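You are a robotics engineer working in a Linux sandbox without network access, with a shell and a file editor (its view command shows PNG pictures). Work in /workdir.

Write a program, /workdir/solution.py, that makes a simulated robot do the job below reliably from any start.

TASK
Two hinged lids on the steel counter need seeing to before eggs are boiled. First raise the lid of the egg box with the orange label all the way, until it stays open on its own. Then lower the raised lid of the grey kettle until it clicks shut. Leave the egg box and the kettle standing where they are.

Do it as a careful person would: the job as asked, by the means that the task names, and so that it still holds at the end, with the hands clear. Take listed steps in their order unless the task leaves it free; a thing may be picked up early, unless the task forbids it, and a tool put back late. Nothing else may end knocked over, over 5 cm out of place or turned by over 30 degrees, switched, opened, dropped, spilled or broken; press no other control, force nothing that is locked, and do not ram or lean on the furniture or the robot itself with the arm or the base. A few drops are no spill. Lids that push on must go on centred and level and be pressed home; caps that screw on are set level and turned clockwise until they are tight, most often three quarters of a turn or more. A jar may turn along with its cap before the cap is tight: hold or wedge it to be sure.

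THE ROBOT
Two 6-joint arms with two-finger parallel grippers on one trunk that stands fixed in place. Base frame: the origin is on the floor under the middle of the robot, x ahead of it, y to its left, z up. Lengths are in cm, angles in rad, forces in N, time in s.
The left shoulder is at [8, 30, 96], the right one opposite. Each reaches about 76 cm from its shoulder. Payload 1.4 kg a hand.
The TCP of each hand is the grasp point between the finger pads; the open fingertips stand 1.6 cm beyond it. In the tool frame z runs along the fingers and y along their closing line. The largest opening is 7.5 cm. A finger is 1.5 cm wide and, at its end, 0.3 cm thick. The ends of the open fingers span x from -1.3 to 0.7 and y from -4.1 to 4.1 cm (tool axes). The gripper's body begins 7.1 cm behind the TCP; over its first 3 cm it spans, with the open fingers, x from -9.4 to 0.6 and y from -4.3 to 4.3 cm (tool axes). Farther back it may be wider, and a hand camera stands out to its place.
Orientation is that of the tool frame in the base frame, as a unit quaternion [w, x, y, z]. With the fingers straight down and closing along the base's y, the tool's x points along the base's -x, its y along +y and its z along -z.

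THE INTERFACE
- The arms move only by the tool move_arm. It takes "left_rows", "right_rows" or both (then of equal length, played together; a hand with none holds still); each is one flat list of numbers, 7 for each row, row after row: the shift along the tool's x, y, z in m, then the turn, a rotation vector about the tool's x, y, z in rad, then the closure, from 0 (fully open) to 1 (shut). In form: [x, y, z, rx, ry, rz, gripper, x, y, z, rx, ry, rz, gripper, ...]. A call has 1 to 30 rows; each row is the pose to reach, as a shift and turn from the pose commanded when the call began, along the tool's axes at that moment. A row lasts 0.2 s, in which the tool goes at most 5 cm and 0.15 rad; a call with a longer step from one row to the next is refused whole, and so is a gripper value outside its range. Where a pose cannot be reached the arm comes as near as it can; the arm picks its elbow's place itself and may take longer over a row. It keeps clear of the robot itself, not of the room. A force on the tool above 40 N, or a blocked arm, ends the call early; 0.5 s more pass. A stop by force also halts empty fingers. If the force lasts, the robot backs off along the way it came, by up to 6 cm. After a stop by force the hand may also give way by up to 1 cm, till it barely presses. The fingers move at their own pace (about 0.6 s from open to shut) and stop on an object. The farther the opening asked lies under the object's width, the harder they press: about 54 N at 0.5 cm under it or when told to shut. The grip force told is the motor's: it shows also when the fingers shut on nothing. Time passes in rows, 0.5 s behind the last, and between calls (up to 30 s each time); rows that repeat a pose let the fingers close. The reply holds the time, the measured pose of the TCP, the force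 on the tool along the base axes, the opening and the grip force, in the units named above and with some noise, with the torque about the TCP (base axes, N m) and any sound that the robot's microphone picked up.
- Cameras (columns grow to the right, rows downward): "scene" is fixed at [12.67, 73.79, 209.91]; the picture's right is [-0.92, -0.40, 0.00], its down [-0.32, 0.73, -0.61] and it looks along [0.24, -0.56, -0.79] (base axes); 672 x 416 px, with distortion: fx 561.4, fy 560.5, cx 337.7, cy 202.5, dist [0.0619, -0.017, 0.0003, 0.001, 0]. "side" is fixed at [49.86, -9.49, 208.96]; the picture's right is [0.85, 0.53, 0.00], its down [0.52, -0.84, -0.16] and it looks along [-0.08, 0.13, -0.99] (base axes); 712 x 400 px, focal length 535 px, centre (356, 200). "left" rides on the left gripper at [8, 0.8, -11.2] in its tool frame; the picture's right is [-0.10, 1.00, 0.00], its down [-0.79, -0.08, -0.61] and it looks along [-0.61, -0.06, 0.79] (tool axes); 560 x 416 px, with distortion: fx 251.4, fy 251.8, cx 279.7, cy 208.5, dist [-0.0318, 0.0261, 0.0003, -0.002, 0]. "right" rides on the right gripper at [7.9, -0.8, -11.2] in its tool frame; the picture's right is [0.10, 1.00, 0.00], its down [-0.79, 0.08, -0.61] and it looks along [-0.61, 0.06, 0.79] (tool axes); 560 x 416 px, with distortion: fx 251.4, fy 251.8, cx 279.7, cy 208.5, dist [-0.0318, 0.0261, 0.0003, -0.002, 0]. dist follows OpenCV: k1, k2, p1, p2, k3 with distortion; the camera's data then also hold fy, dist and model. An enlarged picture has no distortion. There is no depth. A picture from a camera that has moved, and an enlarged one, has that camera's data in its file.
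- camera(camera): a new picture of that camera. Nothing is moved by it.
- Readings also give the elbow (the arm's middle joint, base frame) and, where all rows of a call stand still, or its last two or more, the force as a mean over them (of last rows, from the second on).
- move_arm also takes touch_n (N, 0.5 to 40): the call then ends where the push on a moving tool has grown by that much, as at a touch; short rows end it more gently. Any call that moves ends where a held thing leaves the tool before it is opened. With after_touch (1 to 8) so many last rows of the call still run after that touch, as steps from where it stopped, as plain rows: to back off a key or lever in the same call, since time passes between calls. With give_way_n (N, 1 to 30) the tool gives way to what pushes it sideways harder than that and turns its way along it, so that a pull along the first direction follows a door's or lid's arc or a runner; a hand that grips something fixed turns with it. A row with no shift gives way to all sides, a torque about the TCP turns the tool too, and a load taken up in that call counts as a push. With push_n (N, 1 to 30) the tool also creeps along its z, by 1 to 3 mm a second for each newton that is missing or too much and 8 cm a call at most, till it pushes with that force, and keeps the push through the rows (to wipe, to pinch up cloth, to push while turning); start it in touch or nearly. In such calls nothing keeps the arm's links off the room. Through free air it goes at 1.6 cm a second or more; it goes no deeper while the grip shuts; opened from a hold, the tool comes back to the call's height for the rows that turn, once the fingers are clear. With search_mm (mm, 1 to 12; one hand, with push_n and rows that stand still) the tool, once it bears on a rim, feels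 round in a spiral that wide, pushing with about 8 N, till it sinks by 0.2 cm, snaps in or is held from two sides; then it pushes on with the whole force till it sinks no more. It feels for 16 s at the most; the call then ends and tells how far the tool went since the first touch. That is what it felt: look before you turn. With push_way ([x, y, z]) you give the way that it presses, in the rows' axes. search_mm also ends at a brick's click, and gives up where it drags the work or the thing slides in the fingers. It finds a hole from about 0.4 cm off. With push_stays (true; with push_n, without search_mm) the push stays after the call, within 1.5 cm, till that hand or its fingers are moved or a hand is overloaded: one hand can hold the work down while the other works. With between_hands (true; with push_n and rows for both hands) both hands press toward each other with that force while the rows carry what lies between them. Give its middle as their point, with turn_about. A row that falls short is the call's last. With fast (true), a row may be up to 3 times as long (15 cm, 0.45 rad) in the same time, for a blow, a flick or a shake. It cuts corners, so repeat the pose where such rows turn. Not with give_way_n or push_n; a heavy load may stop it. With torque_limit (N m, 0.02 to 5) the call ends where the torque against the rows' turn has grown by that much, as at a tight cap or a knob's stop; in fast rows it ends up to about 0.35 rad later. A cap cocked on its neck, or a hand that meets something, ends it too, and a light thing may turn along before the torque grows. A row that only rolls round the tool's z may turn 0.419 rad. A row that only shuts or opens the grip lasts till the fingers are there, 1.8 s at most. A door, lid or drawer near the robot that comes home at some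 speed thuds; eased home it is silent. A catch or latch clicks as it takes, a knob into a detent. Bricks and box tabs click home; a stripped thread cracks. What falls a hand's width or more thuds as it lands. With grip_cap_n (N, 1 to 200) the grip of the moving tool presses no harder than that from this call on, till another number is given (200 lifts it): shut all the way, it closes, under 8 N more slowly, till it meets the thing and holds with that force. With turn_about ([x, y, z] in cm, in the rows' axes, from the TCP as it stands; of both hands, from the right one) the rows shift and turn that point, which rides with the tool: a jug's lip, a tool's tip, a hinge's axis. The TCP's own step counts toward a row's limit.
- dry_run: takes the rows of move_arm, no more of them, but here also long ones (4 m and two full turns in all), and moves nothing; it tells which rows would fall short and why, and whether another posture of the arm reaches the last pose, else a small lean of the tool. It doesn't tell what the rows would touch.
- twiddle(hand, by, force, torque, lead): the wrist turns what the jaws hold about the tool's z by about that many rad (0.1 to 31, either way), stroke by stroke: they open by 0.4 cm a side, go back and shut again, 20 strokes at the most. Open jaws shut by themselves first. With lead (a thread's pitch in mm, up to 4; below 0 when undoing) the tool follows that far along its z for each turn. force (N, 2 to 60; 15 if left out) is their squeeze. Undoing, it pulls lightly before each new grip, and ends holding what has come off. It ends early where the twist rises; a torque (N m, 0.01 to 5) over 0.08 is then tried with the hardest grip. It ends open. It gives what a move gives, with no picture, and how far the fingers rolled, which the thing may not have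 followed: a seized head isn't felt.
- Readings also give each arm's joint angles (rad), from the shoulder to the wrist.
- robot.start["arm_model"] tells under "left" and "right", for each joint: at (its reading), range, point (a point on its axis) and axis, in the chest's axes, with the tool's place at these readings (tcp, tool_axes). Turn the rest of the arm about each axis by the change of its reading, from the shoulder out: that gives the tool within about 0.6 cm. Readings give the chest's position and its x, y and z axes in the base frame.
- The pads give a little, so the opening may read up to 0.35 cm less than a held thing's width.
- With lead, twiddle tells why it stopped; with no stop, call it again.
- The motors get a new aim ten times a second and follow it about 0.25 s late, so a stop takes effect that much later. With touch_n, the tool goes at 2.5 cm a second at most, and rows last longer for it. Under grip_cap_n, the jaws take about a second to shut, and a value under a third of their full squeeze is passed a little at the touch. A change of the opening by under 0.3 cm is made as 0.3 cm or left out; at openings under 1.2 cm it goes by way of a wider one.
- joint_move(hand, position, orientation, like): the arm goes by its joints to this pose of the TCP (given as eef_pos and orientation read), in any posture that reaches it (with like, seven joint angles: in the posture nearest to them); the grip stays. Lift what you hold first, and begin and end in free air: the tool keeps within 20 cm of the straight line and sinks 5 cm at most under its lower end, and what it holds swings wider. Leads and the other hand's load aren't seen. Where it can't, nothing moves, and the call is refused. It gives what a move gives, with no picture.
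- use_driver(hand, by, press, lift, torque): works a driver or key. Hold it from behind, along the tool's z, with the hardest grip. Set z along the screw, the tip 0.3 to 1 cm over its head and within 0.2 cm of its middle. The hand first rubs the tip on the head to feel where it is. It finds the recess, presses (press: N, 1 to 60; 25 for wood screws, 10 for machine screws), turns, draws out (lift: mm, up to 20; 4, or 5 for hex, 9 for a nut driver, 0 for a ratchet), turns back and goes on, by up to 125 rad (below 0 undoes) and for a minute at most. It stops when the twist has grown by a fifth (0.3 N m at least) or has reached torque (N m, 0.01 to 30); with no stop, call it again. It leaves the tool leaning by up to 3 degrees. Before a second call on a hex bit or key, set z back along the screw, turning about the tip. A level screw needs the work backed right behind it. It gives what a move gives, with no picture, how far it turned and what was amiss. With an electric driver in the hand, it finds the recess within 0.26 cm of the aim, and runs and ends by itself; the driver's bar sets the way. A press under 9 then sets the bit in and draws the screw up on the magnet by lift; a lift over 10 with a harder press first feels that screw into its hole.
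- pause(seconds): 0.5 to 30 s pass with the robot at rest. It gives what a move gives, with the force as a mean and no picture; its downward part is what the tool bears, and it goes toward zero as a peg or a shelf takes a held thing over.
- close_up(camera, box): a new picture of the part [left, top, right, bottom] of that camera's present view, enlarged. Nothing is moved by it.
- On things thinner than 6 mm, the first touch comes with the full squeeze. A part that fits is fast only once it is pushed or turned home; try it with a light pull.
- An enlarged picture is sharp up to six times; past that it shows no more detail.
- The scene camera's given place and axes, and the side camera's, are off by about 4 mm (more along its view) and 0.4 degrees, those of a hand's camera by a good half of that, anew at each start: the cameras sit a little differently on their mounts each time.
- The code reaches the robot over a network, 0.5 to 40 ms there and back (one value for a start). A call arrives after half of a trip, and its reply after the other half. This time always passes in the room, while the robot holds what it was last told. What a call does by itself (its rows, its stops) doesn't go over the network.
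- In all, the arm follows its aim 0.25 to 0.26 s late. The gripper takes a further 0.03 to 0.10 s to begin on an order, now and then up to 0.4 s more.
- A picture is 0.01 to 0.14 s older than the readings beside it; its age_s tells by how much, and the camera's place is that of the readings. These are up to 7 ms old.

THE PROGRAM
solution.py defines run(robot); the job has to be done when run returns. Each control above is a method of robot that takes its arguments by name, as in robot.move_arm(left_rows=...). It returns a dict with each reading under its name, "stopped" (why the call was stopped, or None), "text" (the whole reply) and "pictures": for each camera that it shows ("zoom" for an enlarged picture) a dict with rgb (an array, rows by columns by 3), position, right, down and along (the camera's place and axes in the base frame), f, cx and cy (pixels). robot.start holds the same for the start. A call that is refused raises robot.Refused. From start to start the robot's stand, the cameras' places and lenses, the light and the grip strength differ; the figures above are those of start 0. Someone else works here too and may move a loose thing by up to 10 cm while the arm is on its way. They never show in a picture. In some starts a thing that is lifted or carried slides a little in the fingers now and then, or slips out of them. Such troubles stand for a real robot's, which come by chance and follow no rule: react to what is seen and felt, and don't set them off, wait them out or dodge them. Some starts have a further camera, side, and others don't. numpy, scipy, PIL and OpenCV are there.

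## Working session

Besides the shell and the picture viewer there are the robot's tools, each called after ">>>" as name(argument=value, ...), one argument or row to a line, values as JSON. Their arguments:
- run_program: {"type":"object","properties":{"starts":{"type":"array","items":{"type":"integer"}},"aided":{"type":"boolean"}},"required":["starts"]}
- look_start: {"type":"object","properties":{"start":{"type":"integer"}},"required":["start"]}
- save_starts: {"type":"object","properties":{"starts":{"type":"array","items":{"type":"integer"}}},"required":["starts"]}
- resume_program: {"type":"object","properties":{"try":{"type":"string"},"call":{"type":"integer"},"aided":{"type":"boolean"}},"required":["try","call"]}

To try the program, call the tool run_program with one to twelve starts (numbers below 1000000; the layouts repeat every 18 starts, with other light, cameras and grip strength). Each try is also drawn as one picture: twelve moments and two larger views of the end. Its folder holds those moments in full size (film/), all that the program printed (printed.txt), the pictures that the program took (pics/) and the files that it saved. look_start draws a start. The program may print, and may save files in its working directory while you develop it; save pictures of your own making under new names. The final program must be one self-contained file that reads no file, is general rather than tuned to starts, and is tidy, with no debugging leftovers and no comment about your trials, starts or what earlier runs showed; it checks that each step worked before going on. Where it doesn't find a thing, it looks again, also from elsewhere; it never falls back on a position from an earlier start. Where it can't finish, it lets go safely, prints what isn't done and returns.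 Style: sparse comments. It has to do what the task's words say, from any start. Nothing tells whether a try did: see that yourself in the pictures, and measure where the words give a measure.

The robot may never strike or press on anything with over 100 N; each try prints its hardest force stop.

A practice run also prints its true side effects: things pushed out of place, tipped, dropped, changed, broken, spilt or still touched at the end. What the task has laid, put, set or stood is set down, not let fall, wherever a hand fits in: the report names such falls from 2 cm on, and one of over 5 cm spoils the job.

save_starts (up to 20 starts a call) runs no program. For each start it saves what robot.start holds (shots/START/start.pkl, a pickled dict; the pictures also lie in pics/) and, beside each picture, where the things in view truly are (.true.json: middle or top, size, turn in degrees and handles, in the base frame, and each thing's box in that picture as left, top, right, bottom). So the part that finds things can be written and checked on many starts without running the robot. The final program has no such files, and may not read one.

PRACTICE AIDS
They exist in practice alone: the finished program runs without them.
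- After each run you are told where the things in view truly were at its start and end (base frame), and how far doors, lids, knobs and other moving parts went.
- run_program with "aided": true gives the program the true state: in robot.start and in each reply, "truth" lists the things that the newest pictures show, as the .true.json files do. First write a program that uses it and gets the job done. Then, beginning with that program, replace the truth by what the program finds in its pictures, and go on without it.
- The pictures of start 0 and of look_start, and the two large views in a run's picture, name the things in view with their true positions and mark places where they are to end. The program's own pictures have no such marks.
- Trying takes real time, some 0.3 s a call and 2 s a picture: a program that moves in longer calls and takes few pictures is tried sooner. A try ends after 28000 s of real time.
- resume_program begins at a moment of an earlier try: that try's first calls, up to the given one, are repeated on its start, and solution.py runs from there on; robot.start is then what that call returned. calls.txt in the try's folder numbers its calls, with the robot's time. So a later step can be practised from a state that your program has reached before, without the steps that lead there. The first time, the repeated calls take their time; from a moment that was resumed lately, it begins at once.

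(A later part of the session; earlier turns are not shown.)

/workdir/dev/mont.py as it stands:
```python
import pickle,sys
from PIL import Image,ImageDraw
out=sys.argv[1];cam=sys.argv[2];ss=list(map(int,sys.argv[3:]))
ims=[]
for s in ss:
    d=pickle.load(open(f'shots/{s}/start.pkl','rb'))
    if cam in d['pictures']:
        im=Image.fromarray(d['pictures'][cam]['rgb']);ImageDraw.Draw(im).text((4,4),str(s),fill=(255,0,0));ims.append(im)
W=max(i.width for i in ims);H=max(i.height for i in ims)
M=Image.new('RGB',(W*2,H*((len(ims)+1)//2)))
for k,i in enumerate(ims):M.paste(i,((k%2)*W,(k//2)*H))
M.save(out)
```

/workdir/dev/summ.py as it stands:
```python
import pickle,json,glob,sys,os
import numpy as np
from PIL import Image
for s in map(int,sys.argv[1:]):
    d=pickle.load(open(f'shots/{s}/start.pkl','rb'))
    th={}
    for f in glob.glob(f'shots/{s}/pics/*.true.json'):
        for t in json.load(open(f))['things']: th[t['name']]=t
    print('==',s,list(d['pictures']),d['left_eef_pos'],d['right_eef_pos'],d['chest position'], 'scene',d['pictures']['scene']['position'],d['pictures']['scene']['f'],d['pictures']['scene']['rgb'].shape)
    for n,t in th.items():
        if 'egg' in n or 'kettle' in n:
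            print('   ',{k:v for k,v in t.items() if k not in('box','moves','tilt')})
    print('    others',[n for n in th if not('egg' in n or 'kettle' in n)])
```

View /workdir/dev/m0.png

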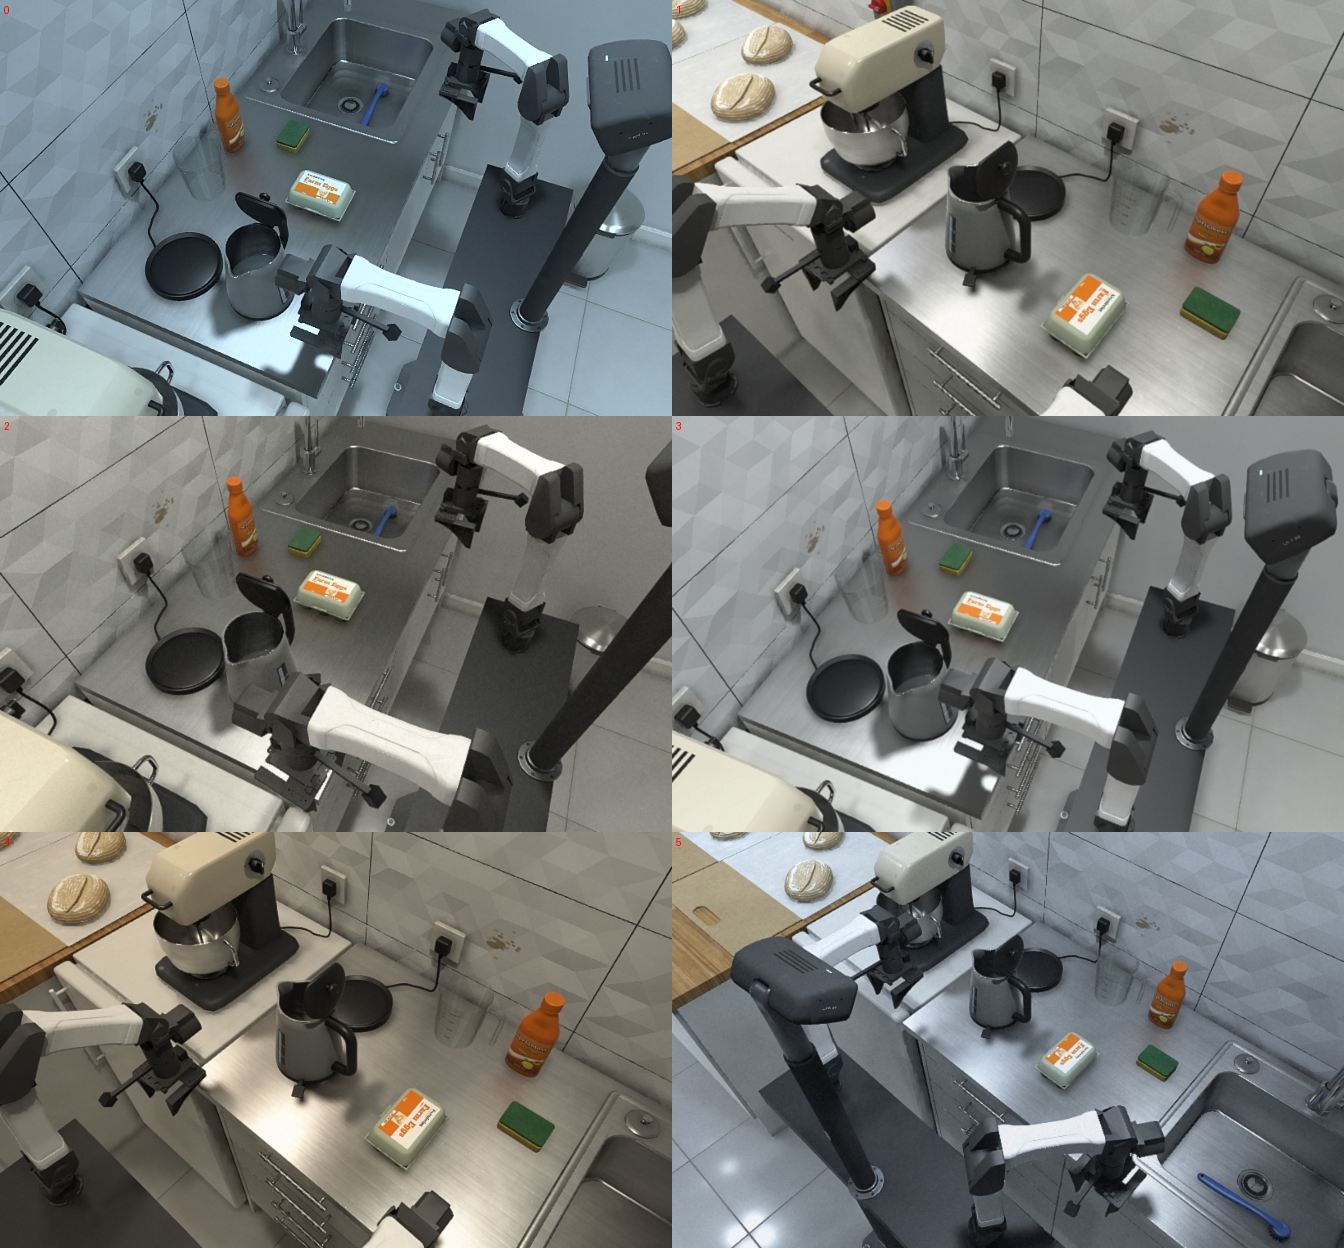

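View /workdir/dev/m1.png

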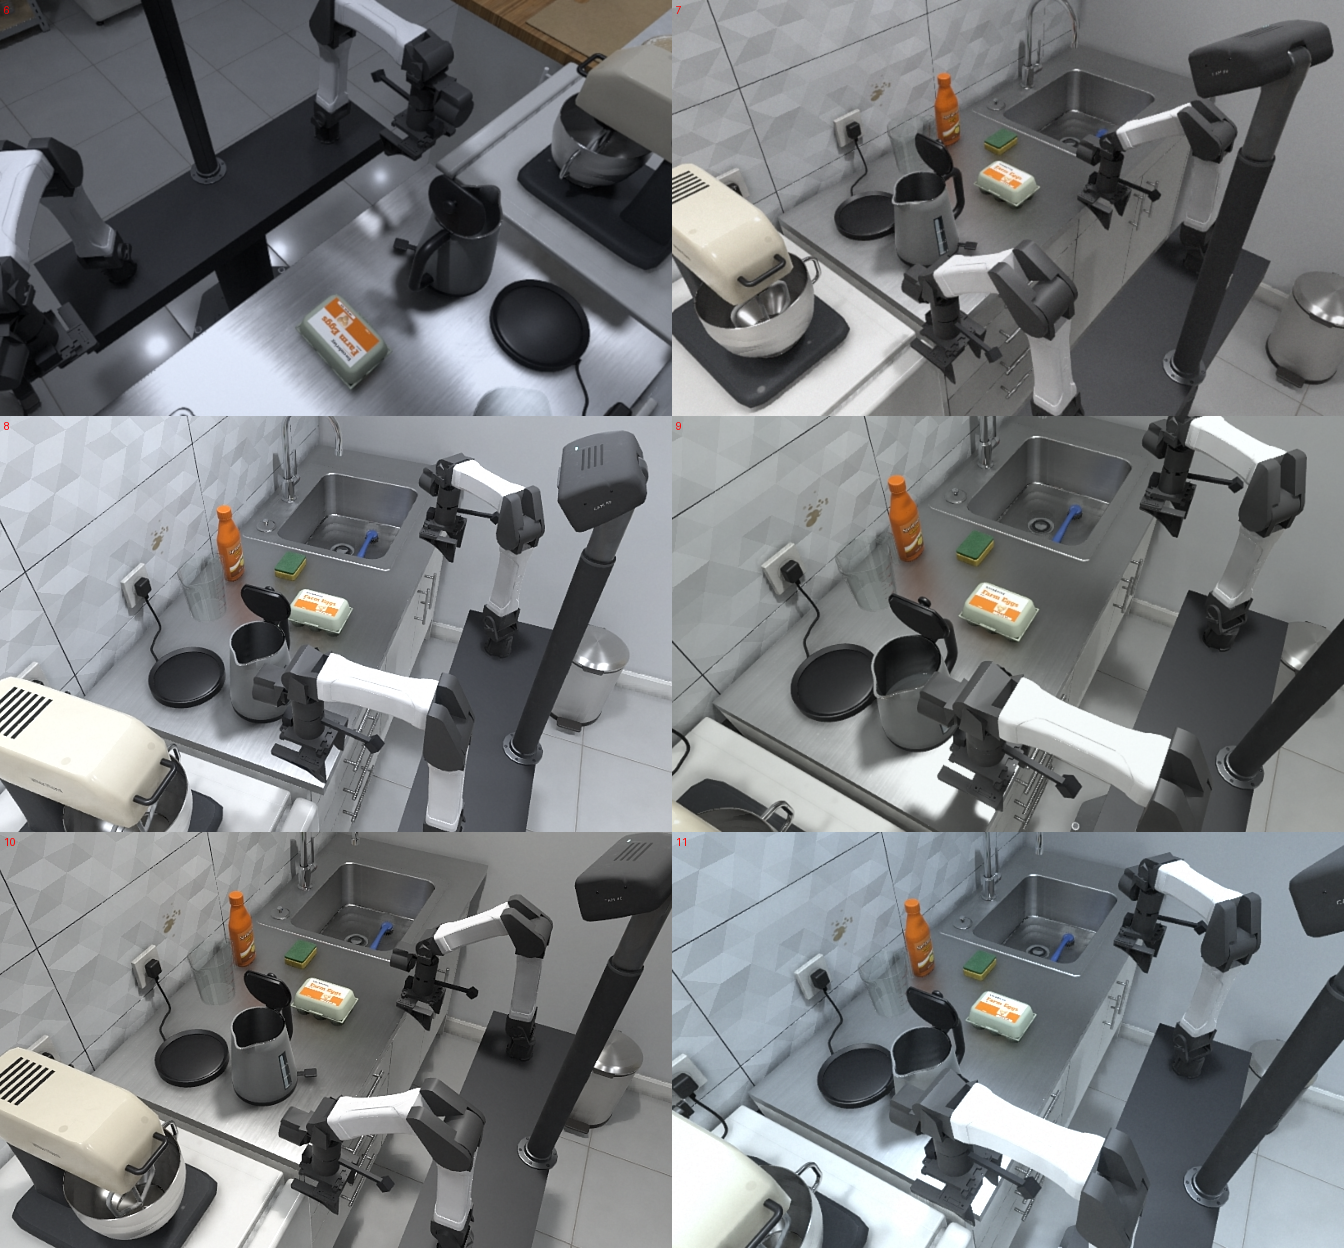

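View /workdir/dev/m2.png

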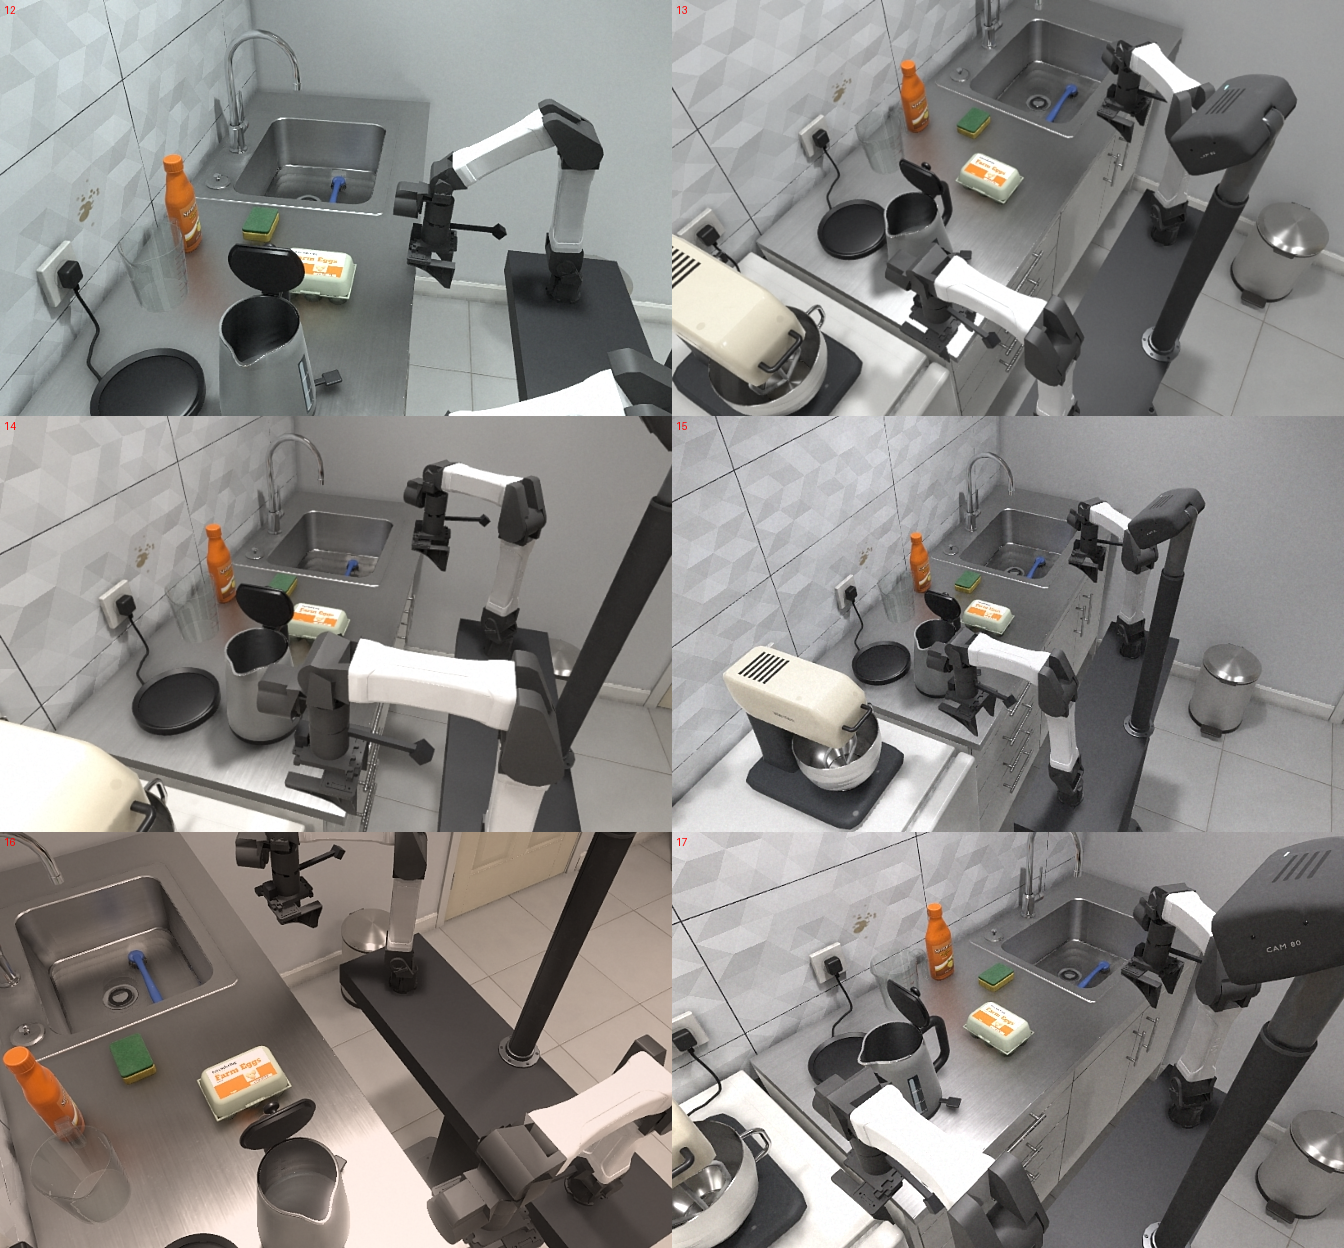

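```bash
cd /workdir; python3 dev/mont.py dev/m0.png side 0 1 2 3 4 5 6 7 8 9 10 11 12 13 14 15 16 17; python3 -c "
from PIL import Image
im=Image.open('dev/m0.png');print(im.size)
W,H=im.size
M=Image.new('RGB',(W*3//2//1,H//3*1))
" ; python3 - <<'E'
import pickle
from PIL import Image, ImageDraw
M=Image.new('RGB',(480*3,270*6))
for s in range(18):
    d=pickle.load(open(f'/workdir/shots/{s}/start.pkl','rb'))
    p=d['pictures']['side']
    print(s,p['position'],p['along'],p['f'],p['rgb'].shape,p.get('dist'))
    im=Image.fromarray(p['rgb']).resize((480,270));ImageDraw.Draw(im).text((4,4),str(s),fill=(255,0,0))
    M.paste(im,((s%3)*480,(s//3)*270))
M.save('/workdir/dev/m0.png')
E
```

```text
(1424, 3600)
0 [ 49.86  -9.49 208.96] [-0.0836  0.1345 -0.9874] 534.9 (400, 712, 3) None
1 [ 54.97 -14.61 202.65] [-0.0896  0.1142 -0.9894] 463.1 (400, 712, 3) None
2 [ 60.72 -25.72 205.02] [-0.2112  0.232  -0.9495] 514.4 (400, 712, 3) None
3 [ 62.48  11.95 204.45] [-0.2487 -0.1239 -0.9606] 549.5 (400, 712, 3) None
4 [ 63.64   5.68 202.46] [-0.1978 -0.1353 -0.9709] 549.5 (400, 712, 3) None
5 [ 50.25 -28.11 207.21] [-0.0917  0.2501 -0.9639] 504.1 (400, 712, 3) None
6 [ 34.04   1.1  209.3 ] [ 0.1162  0.0119 -0.9932] 549.5 (400, 712, 3) None
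7 [ 46.64  -9.28 204.04] [ 0.0215  0.0363 -0.9991] 549.5 (400, 712, 3) None
8 [ 31.34 -30.48 206.41] [ 0.133   0.2861 -0.9489] 501.5 (400, 712, 3) None
9 [ 51.93  -6.91 208.68] [-0.1094  0.1114 -0.9877] 549.5 (400, 712, 3) None
10 [ 40.62  -7.33 204.07] [ 0.0972  0.0203 -0.9951] 549.5 (400, 712, 3) None
11 [ 34.6   -2.13 209.57] [ 0.0853 -0.0318 -0.9958] 549.5 (400, 712, 3) None
12 [ 36.14 -28.4  199.31] [ 0.1486  0.2838 -0.9473] 451.9 (400, 712, 3) None
13 [ 62.68   2.66 205.89] [-0.2374 -0.1012 -0.9661] 549.5 (400, 712, 3) None
14 [ 19.53  -3.22 207.22] [ 0.2169 -0.0736 -0.9734] 549.5 (400, 712, 3) None
15 [ 46.5  -33.99 205.48] [-0.0518  0.3135 -0.9482] 520.1 (400, 712, 3) None
16 [ 63.12 -24.69 205.2 ] [-0.2367  0.2204 -0.9463] 527.7 (400, 712, 3) None
17 [  4.92 -16.84 202.08] [ 0.4408  0.1556 -0.884 ] 549.5 (400, 712, 3) None
```

View /workdir/dev/m0.png

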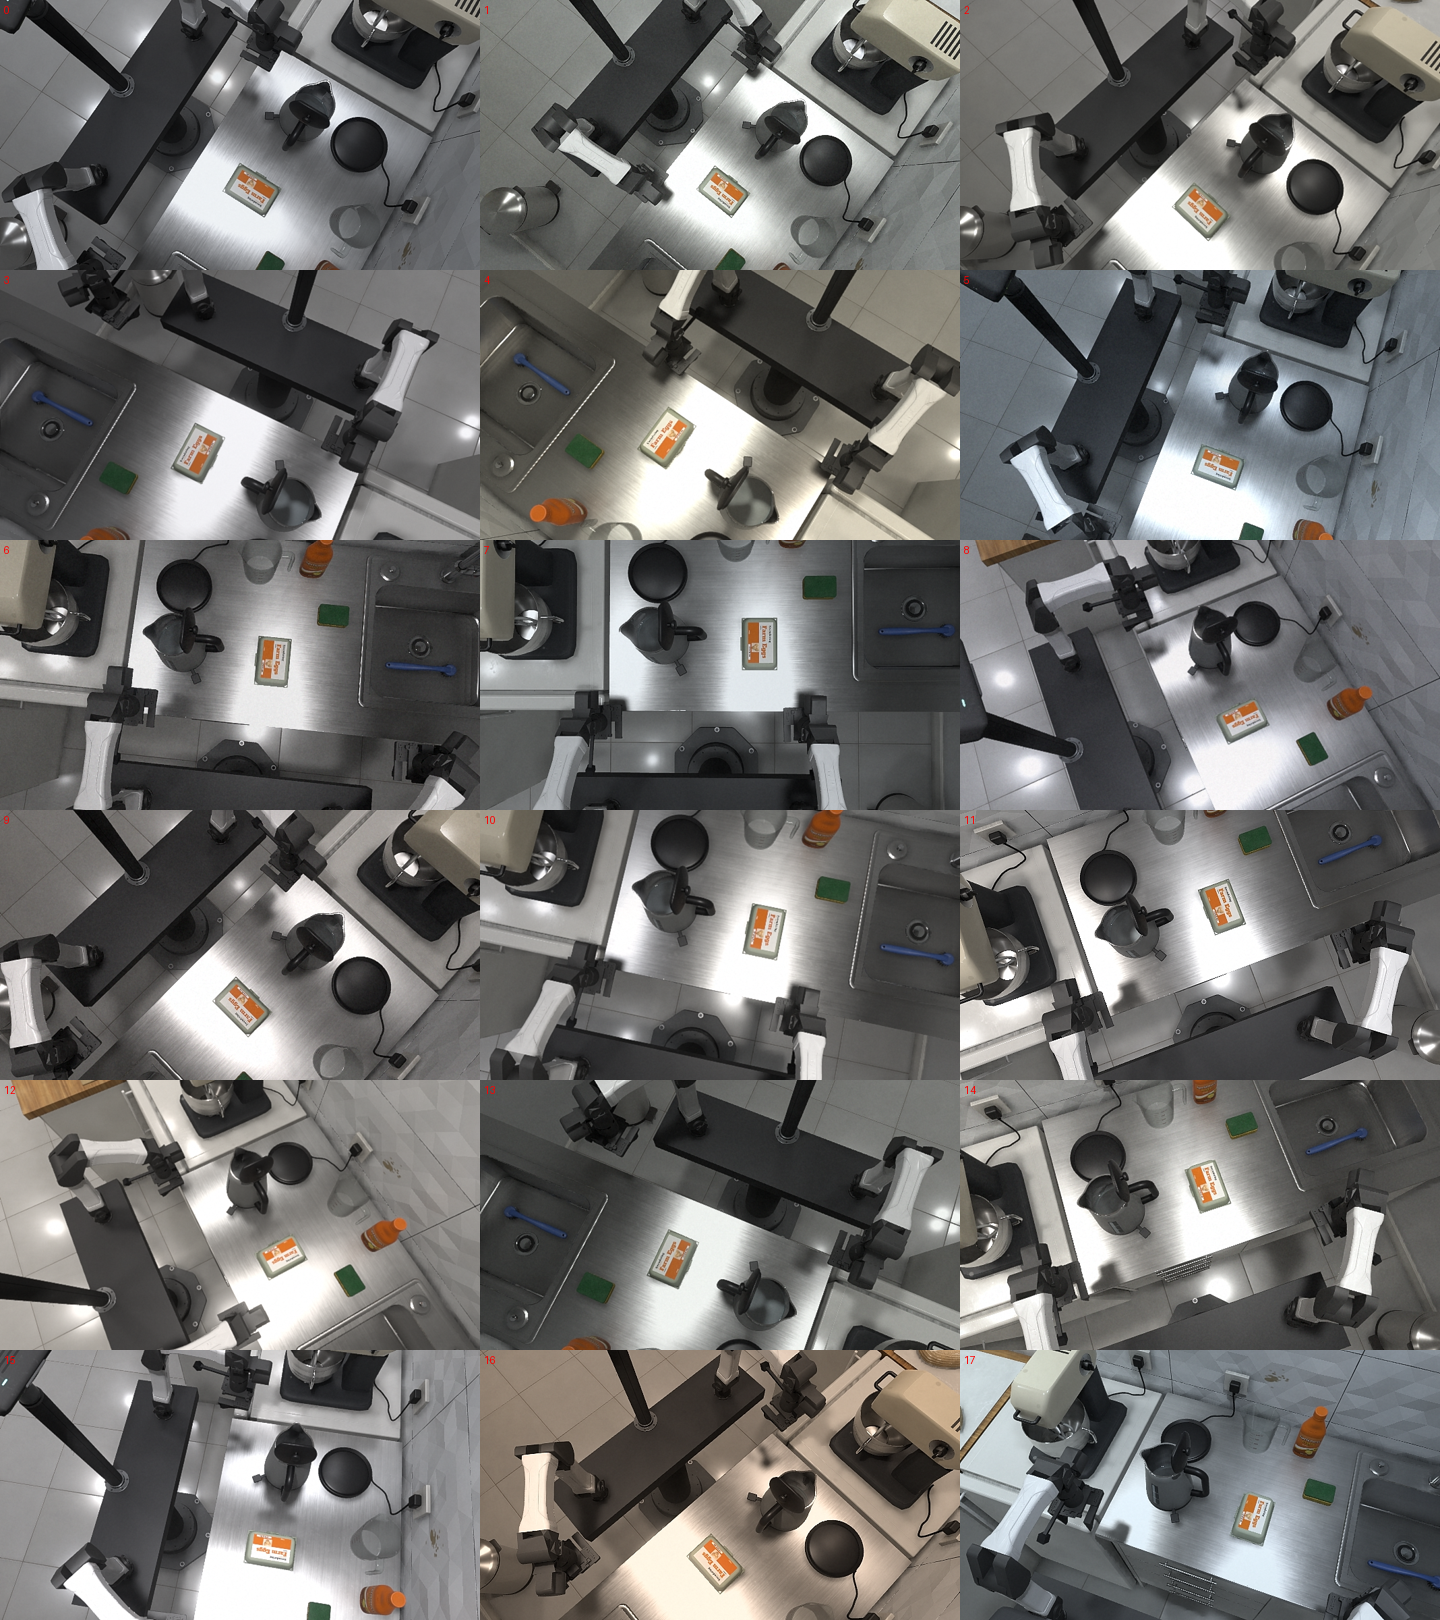

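>>> save_starts(
  starts=[100,101,102,103,104,105,106,107,108,109,110,111,112,113,114,115,116,117,5003,77777],
)

```text
shots/100: start.pkl, pics/000_scene.true.json, pics/000_right.true.json, pics/000_left.true.json, pics/000_side.true.json
shots/101: start.pkl, pics/000_scene.true.json, pics/000_right.true.json, pics/000_left.true.json, pics/000_side.true.json
shots/102: start.pkl, pics/000_scene.true.json, pics/000_right.true.json, pics/000_left.true.json, pics/000_side.true.json
shots/103: start.pkl, pics/000_scene.true.json, pics/000_right.true.json, pics/000_left.true.json, pics/000_side.true.json
shots/104: start.pkl, pics/000_scene.true.json, pics/000_right.true.json, pics/000_left.true.json, pics/000_side.true.json
shots/105: start.pkl, pics/000_scene.true.json, pics/000_right.true.json, pics/000_left.true.json, pics/000_side.true.json
shots/106: start.pkl, pics/000_scene.true.json, pics/000_right.true.json, pics/000_left.true.json, pics/000_side.true.json
shots/107: start.pkl, pics/000_scene.true.json, pics/000_right.true.json, pics/000_left.true.json, pics/000_side.true.json
shots/108: start.pkl, pics/000_scene.true.json, pics/000_right.true.json, pics/000_left.true.json, pics/000_side.true.json
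shots/109: start.pkl, pics/000_scene.true.json, pics/000_right.true.json, pics/000_left.true.json, pics/000_side.true.json
shots/110: start.pkl, pics/000_scene.true.json, pics/000_right.true.json, pics/000_left.true.json, pics/000_side.true.json
shots/111: start.pkl, pics/000_scene.true.json, pics/000_right.true.json, pics/000_left.true.json, pics/000_side.true.json
shots/112: start.pkl, pics/000_scene.true.json, pics/000_right.true.json, pics/000_left.true.json, pics/000_side.true.json
shots/113: start.pkl, pics/000_scene.true.json, pics/000_right.true.json, pics/000_left.true.json, pics/000_side.true.json
shots/114: start.pkl, pics/000_scene.true.json, pics/000_right.true.json, pics/000_left.true.json, pics/000_side.true.json
shots/115: start.pkl, pics/000_scene.true.json, pics/000_right.true.json, pics/000_left.true.json, pics/000_side.true.json
shots/116: start.pkl, pics/000_scene.true.json, pics/000_right.true.json, pics/000_left.true.json, pics/000_side.true.json
shots/117: start.pkl, pics/000_scene.true.json, pics/000_right.true.json, pics/000_left.true.json, pics/000_side.true.json
shots/5003: start.pkl, pics/000_scene.true.json, pics/000_right.true.json, pics/000_left.true.json, pics/000_side.true.json
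shots/77777: start.pkl, pics/000_scene.true.json, pics/000_right.true.json, pics/000_left.true.json, pics/000_side.true.json
```

```bash
cd /workdir; cat > solution.py <<'E'
import numpy as np, pickle
from PIL import Image
def proj(c,P):
    d=np.array(P,float)-c['position']
    return np.array([c['cx']+c['f']*(d@c['right'])/(d@c['along']),c['cy']+c['f']*(d@c['down'])/(d@c['along'])])
def run(robot):
    tr={t['name']:t for t in robot.start['truth']}
    print(tr.keys())
    for cam in ('scene','side'):
        c=robot.start['pictures'][cam]
        for n,P,r in (('egg',np.array(tr['egg box']['centre'])+[0,0,2],12),('ket',np.array(tr['kettle']['centre'])+[0,0,6],20)):
            u=proj(c,P); h=r*c['f']/np.linalg.norm(P-c['position'])
            o=robot.close_up(camera=cam,box=[int(u[0]-h),int(u[1]-h),int(u[0]+h),int(u[1]+h)])
            z=o['pictures']['zoom']
            print(cam,n,{k:(v if k!='rgb' else v.shape) for k,v in z.items()})
    print(o['text'])
E
```

```text
(no output)
```

>>> run_program(
  starts=[1,16,17],
  aided=true,
)

```text
start 1: the program ran to its end; ended at 0 s after 4 calls; force stops 0; side effects: eggs lid was not taken as far as it goes; picture: runs/003_start1/film.png
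truly, at the start (base frame, cm): egg box lid middle [58.0, -17.0, 96.9], turned to -0.0 degrees (shut 0.0, open 150.0); kettle lid middle [60.1, 6.7, 116.6], turned to 81.8 degrees (shut 0.0, open 82.0); egg box middle [58.0, -17.0, 92.7], turned -180.0 degrees; kettle switch middle [50.3, 6.5, 93.2], turned to 0.0 degrees (shut 0.0, open 14.0); kettle middle [60.0, 8.9, 100.8], turned -90.0 degrees; mixer bowl middle [64.0, 50.2, 101.2], turned -90.0 degrees; stand mixer beater middle [64.0, 52.0, 102.7], turned to 0.0 degrees (shut 0.0, open 180.0); top sink unit drawer middle [62.5, -2.0, 78.7], slid to 0.0 (shut 0.0, open 47.5); sponge middle [75.0, -35.0, 92.6]
truly, at the end (base frame, cm): egg box lid middle [58.0, -17.0, 96.9], turned to -0.0 degrees (shut 0.0, open 150.0); kettle lid middle [60.1, 6.7, 116.6], turned to 81.8 degrees (shut 0.0, open 82.0); egg box middle [58.0, -17.0, 92.7], turned -180.0 degrees; kettle switch middle [50.3, 6.5, 93.2], turned to 0.0 degrees (shut 0.0, open 14.0); kettle middle [60.0, 8.9, 100.8], turned -90.0 degrees; mixer bowl middle [64.0, 50.2, 101.2], turned -90.0 degrees; stand mixer beater middle [64.0, 52.0, 102.7], turned to 0.0 degrees (shut 0.0, open 180.0); top sink unit drawer middle [62.5, -2.0, 78.7], slid to 0.0 (shut 0.0, open 47.5); sponge middle [75.0, -35.0, 92.6]
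truly, parts that move: egg box lid turns from 0 (shut) to 150 (open) degrees: -0 at the start, -0 to -0 on the way, -0 at the end; kettle lid turns from 0 (shut) to 82 (open) degrees: 81.8 at the start, 81.8 to 81.8 on the way, 81.8 at the end; kettle switch turns from 0 (shut) to 14 (open) degrees: 0 at the start, 0 to 0 on the way, 0 at the end; stand mixer beater turns from 0 (shut) to 180 (open) degrees: 0 at the start, 0 to 0 on the way, 0 at the end; top sink unit drawer slides from 0 (shut) to 475 (open) mm: 0 at the start, 0 to 0 on the way, 0 at the end
dict_keys(['egg box lid', 'kettle lid', 'egg box', 'kettle switch', 'kettle', 'mixer bowl', 'stand mixer beater', 'top sink unit drawer', 'sponge'])
scene egg {'position': array([  3.88, -41.87, 181.85]), 'right': array([ 0.6322, -0.7748,  0.    ]), 'down': array([-0.548 , -0.4471, -0.7069]), 'along': array([ 0.5477,  0.4469, -0.7073]), 'f': 1840.5, 'cx': 71.0, 'cy': -162.9, 'age_s': 0.112, 'rgb': (416, 672, 3)}
scene ket {'position': array([  3.88, -41.87, 181.85]), 'right': array([ 0.6322, -0.7748,  0.    ]), 'down': array([-0.548 , -0.4471, -0.7069]), 'along': array([ 0.5477,  0.4469, -0.7073]), 'f': 1112.6, 'cx': 376.6, 'cy': 213.2, 'age_s': 0.119, 'rgb': (416, 672, 3)}
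side egg {'position': array([ 54.97, -14.61, 202.65]), 'right': array([0.7868, 0.6173, 0.    ]), 'down': array([ 0.6107, -0.7784, -0.1451]), 'along': array([-0.0896,  0.1142, -0.9894]), 'f': 1798.4, 'cx': 342.4, 'cy': -124.3, 'age_s': 0.102, 'rgb': (400, 712, 3)}
side ket {'position': array([ 54.97, -14.61, 202.65]), 'right': array([0.7868, 0.6173, 0.    ]), 'down': array([ 0.6107, -0.7784, -0.1451]), 'along': array([-0.0896,  0.1142, -0.9894]), 'f': 985.3, 'cx': 169.8, 'cy': 214.9, 'age_s': 0.089, 'rgb': (400, 712, 3)}
2.13 times; it has an f, cx and cy of its own

start 16: the program crashed; ended at 0 s after 2 calls; force stops 0; side effects: eggs lid was not taken as far as it goes; picture: runs/003_start16/film.png
truly, at the start (base frame, cm): egg box lid middle [53.0, -17.0, 96.9], turned to -0.0 degrees (shut 0.0, open 150.0); kettle lid middle [55.1, 6.7, 116.6], turned to 81.8 degrees (shut 0.0, open 82.0); kettle switch middle [45.3, 6.5, 93.2], turned to 0.0 degrees (shut 0.0, open 14.0); kettle middle [55.0, 8.9, 100.8], turned -90.0 degrees; mixer bowl middle [59.0, 50.2, 101.2], turned -90.0 degrees; stand mixer beater middle [59.0, 52.0, 102.7], turned to 0.0 degrees (shut 0.0, open 180.0); egg box middle [53.0, -17.0, 92.7], turned -180.0 degrees; stand mixer head middle [67.1, 52.0, 118.2], turned to -0.0 degrees (shut 0.0, open 50.0)
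truly, at the end (base frame, cm): egg box lid middle [53.0, -17.0, 96.9], turned to -0.0 degrees (shut 0.0, open 150.0); kettle lid middle [55.1, 6.7, 116.6], turned to 81.8 degrees (shut 0.0, open 82.0); kettle switch middle [45.3, 6.5, 93.2], turned to 0.0 degrees (shut 0.0, open 14.0); kettle middle [55.0, 8.9, 100.8], turned -90.0 degrees; mixer bowl middle [59.0, 50.2, 101.2], turned -90.0 degrees; stand mixer beater middle [59.0, 52.0, 102.7], turned to 0.0 degrees (shut 0.0, open 180.0); egg box middle [53.0, -17.0, 92.7], turned -180.0 degrees; stand mixer head middle [67.1, 52.0, 118.2], turned to -0.0 degrees (shut 0.0, open 50.0)
truly, parts that move: egg box lid turns from 0 (shut) to 150 (open) degrees: -0 at the start, -0 to -0 on the way, -0 at the end; kettle lid turns from 0 (shut) to 82 (open) degrees: 81.8 at the start, 81.8 to 81.8 on the way, 81.8 at the end; kettle switch turns from 0 (shut) to 14 (open) degrees: 0 at the start, 0 to 0 on the way, 0 at the end; stand mixer beater turns from 0 (shut) to 180 (open) degrees: 0 at the start, 0 to 0 on the way, 0 at the end; stand mixer head turns from 0 (shut) to 50 (open) degrees: -0 at the start, -0 to -0 on the way, -0 at the end
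dict_keys(['egg box lid', 'kettle lid', 'kettle switch', 'kettle', 'mixer bowl', 'stand mixer beater', 'egg box', 'stand mixer head'])
scene egg {'position': array([ 67.5 ,  44.72, 187.2 ]), 'right': array([-0.8704,  0.4923,  0.    ]), 'down': array([ 0.3869,  0.684 , -0.6184]), 'along': array([-0.3045, -0.5382, -0.7859]), 'f': 1947.8, 'cx': 649.5, 'cy': 43.3, 'age_s': 0.021, 'rgb': (416, 672, 3)}
Traceback (most recent call last):
  File "solution.py", line 13, in run
    o=robot.close_up(camera=cam,box=[int(u[0]-h),int(u[1]-h),int(u[0]+h),int(u[1]+h)])
Refused: 461 is not a number from 0 to 416

start 17: the program ran to its end; ended at 0 s after 4 calls; force stops 0; side effects: eggs lid was not taken as far as it goes; picture: runs/003_start17/film.png
truly, at the start (base frame, cm): egg box lid middle [53.0, -17.0, 96.9], turned to -0.0 degrees (shut 0.0, open 150.0); kettle lid middle [55.1, 6.7, 116.6], turned to 81.8 degrees (shut 0.0, open 82.0); kettle switch middle [45.3, 6.5, 93.2], turned to 0.0 degrees (shut 0.0, open 14.0); kettle middle [55.0, 8.9, 100.8], turned -90.0 degrees; mixer bowl middle [59.0, 50.2, 101.2], turned -90.0 degrees; stand mixer beater middle [59.0, 52.0, 102.7], turned to 0.0 degrees (shut 0.0, open 180.0); egg box middle [53.0, -17.0, 92.7], turned -180.0 degrees
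truly, at the end (base frame, cm): egg box lid middle [53.0, -17.0, 96.9], turned to -0.0 degrees (shut 0.0, open 150.0); kettle lid middle [55.1, 6.7, 116.6], turned to 81.8 degrees (shut 0.0, open 82.0); kettle switch middle [45.3, 6.5, 93.2], turned to 0.0 degrees (shut 0.0, open 14.0); kettle middle [55.0, 8.9, 100.8], turned -90.0 degrees; mixer bowl middle [59.0, 50.2, 101.2], turned -90.0 degrees; stand mixer beater middle [59.0, 52.0, 102.7], turned to 0.0 degrees (shut 0.0, open 180.0); egg box middle [53.0, -17.0, 92.7], turned -180.0 degrees
truly, parts that move: egg box lid turns from 0 (shut) to 150 (open) degrees: -0 at the start, -0 to -0 on the way, -0 at the end; kettle lid turns from 0 (shut) to 82 (open) degrees: 81.8 at the start, 81.8 to 81.8 on the way, 81.8 at the end; kettle switch turns from 0 (shut) to 14 (open) degrees: 0 at the start, 0 to 0 on the way, 0 at the end; stand mixer beater turns from 0 (shut) to 180 (open) degrees: 0 at the start, 0 to 0 on the way, 0 at the end
dict_keys(['egg box lid', 'kettle lid', 'kettle switch', 'kettle', 'mixer bowl', 'stand mixer beater', 'egg box'])
scene egg {'position': array([ -5.36,  46.26, 175.23]), 'right': array([-0.7572, -0.6532,  0.    ]), 'down': array([-0.452 ,  0.5239, -0.722 ]), 'along': array([ 0.4716, -0.5467, -0.6919]), 'f': 2030.1, 'cx': 388.1, 'cy': 234.8, 'age_s': 0.079, 'rgb': (416, 672, 3)}
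scene ket {'position': array([ -5.36,  46.26, 175.23]), 'right': array([-0.7572, -0.6532,  0.    ]), 'down': array([-0.452 ,  0.5239, -0.722 ]), 'along': array([ 0.4716, -0.5467, -0.6919]), 'f': 1028.2, 'cx': 562.9, 'cy': 182.1, 'age_s': 0.099, 'rgb': (416, 672, 3)}
side egg {'position': array([  4.92, -16.84, 202.08]), 'right': array([ 0.3329, -0.943 ,  0.    ]), 'down': array([-0.8336, -0.2943, -0.4674]), 'along': array([ 0.4408,  0.1556, -0.884 ]), 'f': 1962.5, 'cx': 84.6, 'cy': 28.6, 'age_s': 0.09, 'rgb': (400, 712, 3)}
side ket {'position': array([  4.92, -16.84, 202.08]), 'right': array([ 0.3329, -0.943 ,  0.    ]), 'down': array([-0.8336, -0.2943, -0.4674]), 'along': array([ 0.4408,  0.1556, -0.884 ]), 'f': 1104.5, 'cx': 433.4, 'cy': 249.2, 'age_s': 0.1, 'rgb': (400, 712, 3)}
2.01 times; it has an f, cx and cy of its own
```

```bash
cd /workdir; ls -R runs/003_start1; cat runs/003_start1/calls.txt; python3 dev/summ.py $(seq 100 117) 5003 77777 | grep -E "==|'egg box',|'kettle'," | cut -c1-200 | awk '{printf "%s ", $0; if (NR%3==0) print ""}' | sed -e "s/'name'://g; s/'size.*'yaw'/yaw/" | cut -c1-260; cat > dev/tile.py <<'E'
import sys
from PIL import Image,ImageDraw
out=sys.argv[1];n=int(sys.argv[2]);sc=float(sys.argv[3])
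ims=[]
for f in sys.argv[4:]:
    im=Image.open(f).convert('RGB');im=im.resize((int(im.width*sc),int(im.height*sc)),Image.LANCZOS);ImageDraw.Draw(im).text((3,3),f.replace('runs/','').replace('pics/',''),fill=(255,0,0));ims.append(im)
W=max(i.width for i in ims);H=max(i.height for i in ims)
M=Image.new('RGB',(W*n,H*((len(ims)+n-1)//n)))
for k,i in enumerate(ims):M.paste(i,((k%n)*W,(k//n)*H))
M.save(out)
E
python3 dev/tile.py dev/m0.png 2 1 runs/003_start1/pics/*zoom*.png runs/003_start17/pics/*zoom*.png
```

```text
runs/003_start1:
calls.txt
film
film.png
pics
printed.txt
solution.py

runs/003_start1/film:
00_0s.png
01_0s.png
02_0s.png
03_0s.png
04_0s.png
05_0s.png
06_0s.png
07_0s.png
08_0s.png
09_0s.png
10_0s.png
11_0s.png

runs/003_start1/pics:
000_left.json
000_left.png
000_right.json
000_right.png
000_scene.json
000_scene.png
000_side.json
000_side.png
001_zoom.json
001_zoom.png
002_zoom.json
002_zoom.png
003_zoom.json
003_zoom.png
004_zoom.json
004_zoom.png
1 0.1 s close_up
2 0.1 s close_up
3 0.1 s close_up
4 0.1 s close_up
== 100 ['scene', 'right', 'left', 'side'] [30.58, 30.03, 88.49] [30.57, -30.04, 88.43] [-0.0, -0.01, 95.98] scene [  1.3   95.44 180.56] 549.4 (416, 672, 3)     { 'egg box', 'centre': [58.0, -17.0, 92.7], yaw: -90.0, 'foot_top_z': [91.0, 110.6], 'handles': [[6
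== 101 ['scene', 'right', 'left', 'side'] [30.94, 30.17, 103.31] [23.68, -46.29, 103.44] [0.03, 0.01, 95.99] scene [  4.05 -71.35 221.56] 520.2 (416, 672, 3)     { 'kettle', 'centre': [55.0, 8.9, 100.8], yaw: -180.0, 'foot_top_z': [91.0, 94.4]} 
== 102 ['scene', 'right', 'left', 'side'] [30.52, 30.24, 88.41] [30.56, -30.21, 88.39] [0.0, 0.01, 96.01] scene [ -4.43  58.74 159.48] 369.7 (416, 672, 3)     { 'egg box', 'centre': [58.0, -17.0, 92.7], yaw: -90.0, 'foot_top_z': [91.0, 110.6], 'handles': [[60.
== 103 ['scene', 'right', 'left', 'side'] [30.58, 29.98, 103.33] [23.81, -46.25, 103.46] [0.01, 0.01, 96.0] scene [ -3.86  84.22 191.52] 561.4 (416, 672, 3)     { 'kettle', 'centre': [55.0, 8.9, 100.8], yaw: -180.0, 'foot_top_z': [91.0, 94.4]} 
== 104 ['scene', 'right', 'left', 'side'] [30.64, 30.03, 103.21] [23.67, -46.39, 103.44] [-0.0, 0.01, 95.99] scene [ -8.8   79.79 194.  ] 561.4 (416, 672, 3)     { 'kettle', 'centre': [55.0, 8.9, 100.8], yaw: -180.0, 'foot_top_z': [91.0, 94.4]} 
== 105 ['scene', 'right', 'left', 'side'] [30.69, 30.17, 103.29] [23.68, -46.34, 103.45] [-0.01, -0.02, 96.0] scene [ -4.08  52.32 170.34] 446.3 (416, 672, 3)     { 'kettle', 'centre': [55.0, 8.9, 100.8], yaw: -180.0, 'foot_top_z': [91.0, 94.4]} 
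== 106 ['scene', 'right', 'left', 'side'] [30.62, 30.01, 103.36] [23.8, -46.03, 103.4] [-0.01, -0.01, 96.0] scene [ -4.02  48.29 174.71] 453.8 (416, 672, 3)     { 'kettle', 'centre': [55.0, 8.9, 100.8], yaw: -180.0, 'foot_top_z': [91.0, 94.4]} 
== 107 ['scene', 'right', 'left', 'side'] [30.54, 30.0, 103.32] [23.68, -46.37, 103.48] [0.01, -0.02, 96.0] scene [ -9.4   53.59 216.48] 561.4 (416, 672, 3)     { 'kettle', 'centre': [55.0, 8.9, 100.8], yaw: -180.0, 'foot_top_z': [91.0, 94.4]} 
== 108 ['scene', 'right', 'left', 'side'] [30.41, 30.28, 103.29] [23.69, -46.34, 103.49] [0.03, -0.01, 95.99] scene [ 59.43  54.72 181.06] 561.4 (416, 672, 3)     { 'kettle', 'centre': [55.0, 18.9, 100.8], yaw: -180.0, 'foot_top_z': [91.0, 94.4]} 
== 109 ['scene', 'right', 'left', 'side'] [30.67, 29.99, 88.51] [30.61, -30.21, 88.45] [-0.01, 0.02, 95.99] scene [ -0.55  61.27 159.91] 369.8 (416, 672, 3)     { 'egg box', 'centre': [58.0, -17.0, 92.7], yaw: -90.0, 'foot_top_z': [91.0, 110.6], 'handles': [[6
== 110 ['scene', 'right', 'left', 'side'] [30.56, 30.03, 103.24] [24.26, -46.75, 103.42] [0.01, 0.01, 96.01] scene [  5.74  52.79 175.78] 445.2 (416, 672, 3)     { 'kettle', 'centre': [55.0, 8.9, 100.8], yaw: -180.0, 'foot_top_z': [91.0, 94.4]} 
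== 111 ['scene', 'right', 'left', 'side'] [30.24, 30.25, 103.2] [23.73, -46.25, 103.43] [0.01, -0.01, 96.01] scene [  1.15  47.94 178.89] 490.6 (416, 672, 3)     { 'kettle', 'centre': [55.0, 18.9, 100.8], yaw: -180.0, 'foot_top_z': [91.0, 94.4]} 
== 112 ['scene', 'right', 'left', 'side'] [30.5, 30.22, 88.41] [30.57, -30.01, 88.42] [0.01, -0.02, 96.0] scene [ 16.52  61.5  172.73] 389.9 (416, 672, 3)     { 'egg box', 'centre': [58.0, -17.0, 92.7], yaw: -90.0, 'foot_top_z': [91.0, 110.6], 'handles': [[60.
== 113 ['scene', 'right', 'left', 'side'] [30.54, 30.01, 103.33] [23.64, -45.87, 103.37] [-0.01, 0.01, 96.02] scene [ 31.61  68.91 165.45] 561.4 (416, 672, 3)     { 'kettle', 'centre': [55.0, 8.9, 100.8], yaw: -180.0, 'foot_top_z': [91.0, 94.4]} 
== 114 ['scene', 'right', 'left', 'side'] [30.57, 29.79, 103.33] [23.77, -46.07, 103.37] [0.02, -0.01, 95.99] scene [  3.6   77.53 202.9 ] 561.4 (416, 672, 3)     { 'kettle', 'centre': [55.0, 18.9, 100.8], yaw: -180.0, 'foot_top_z': [91.0, 94.4]} 
== 115 ['scene', 'right', 'left', 'side'] [30.63, 30.25, 88.45] [30.24, -30.0, 88.42] [0.01, -0.0, 96.02] scene [  9.21  50.99 178.67] 399.1 (416, 672, 3)     { 'egg box', 'centre': [58.0, -17.0, 92.7], yaw: -90.0, 'foot_top_z': [91.0, 110.6], 'handles': [[60.
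== 116 ['scene', 'right', 'left', 'side'] [30.62, 29.98, 103.29] [23.68, -46.36, 103.46] [0.0, 0.01, 96.0] scene [ 39.46  49.12 189.03] 561.4 (416, 672, 3)     { 'kettle', 'centre': [55.0, 8.9, 100.8], yaw: -180.0, 'foot_top_z': [91.0, 94.4]} 
== 117 ['scene', 'right', 'left', 'side'] [30.57, 29.76, 103.35] [23.67, -46.38, 103.51] [-0.0, -0.0, 96.0] scene [-31.04  69.88 186.02] 561.4 (416, 672, 3)     { 'kettle', 'centre': [55.0, 18.9, 100.8], yaw: -180.0, 'foot_top_z': [91.0, 94.4]} 
== 5003 ['scene', 'right', 'left', 'side'] [30.55, 29.98, 103.3] [23.69, -46.33, 103.5] [0.0, -0.01, 95.98] scene [ 17.05  56.99 177.22] 449.8 (416, 672, 3)     { 'kettle', 'centre': [55.0, 8.9, 100.8], yaw: -180.0, 'foot_top_z': [91.0, 94.4]} 
== 77777 ['scene', 'right', 'left', 'side'] [30.54, 29.98, 103.31] [23.68, -46.36, 103.48] [-0.0, 0.01, 96.0] scene [ 49.06  44.9  191.56] 561.4 (416, 672, 3)     { 'kettle', 'centre': [55.0, 8.9, 100.8], yaw: -180.0, 'foot_top_z': [91.0, 94.4]} 
```

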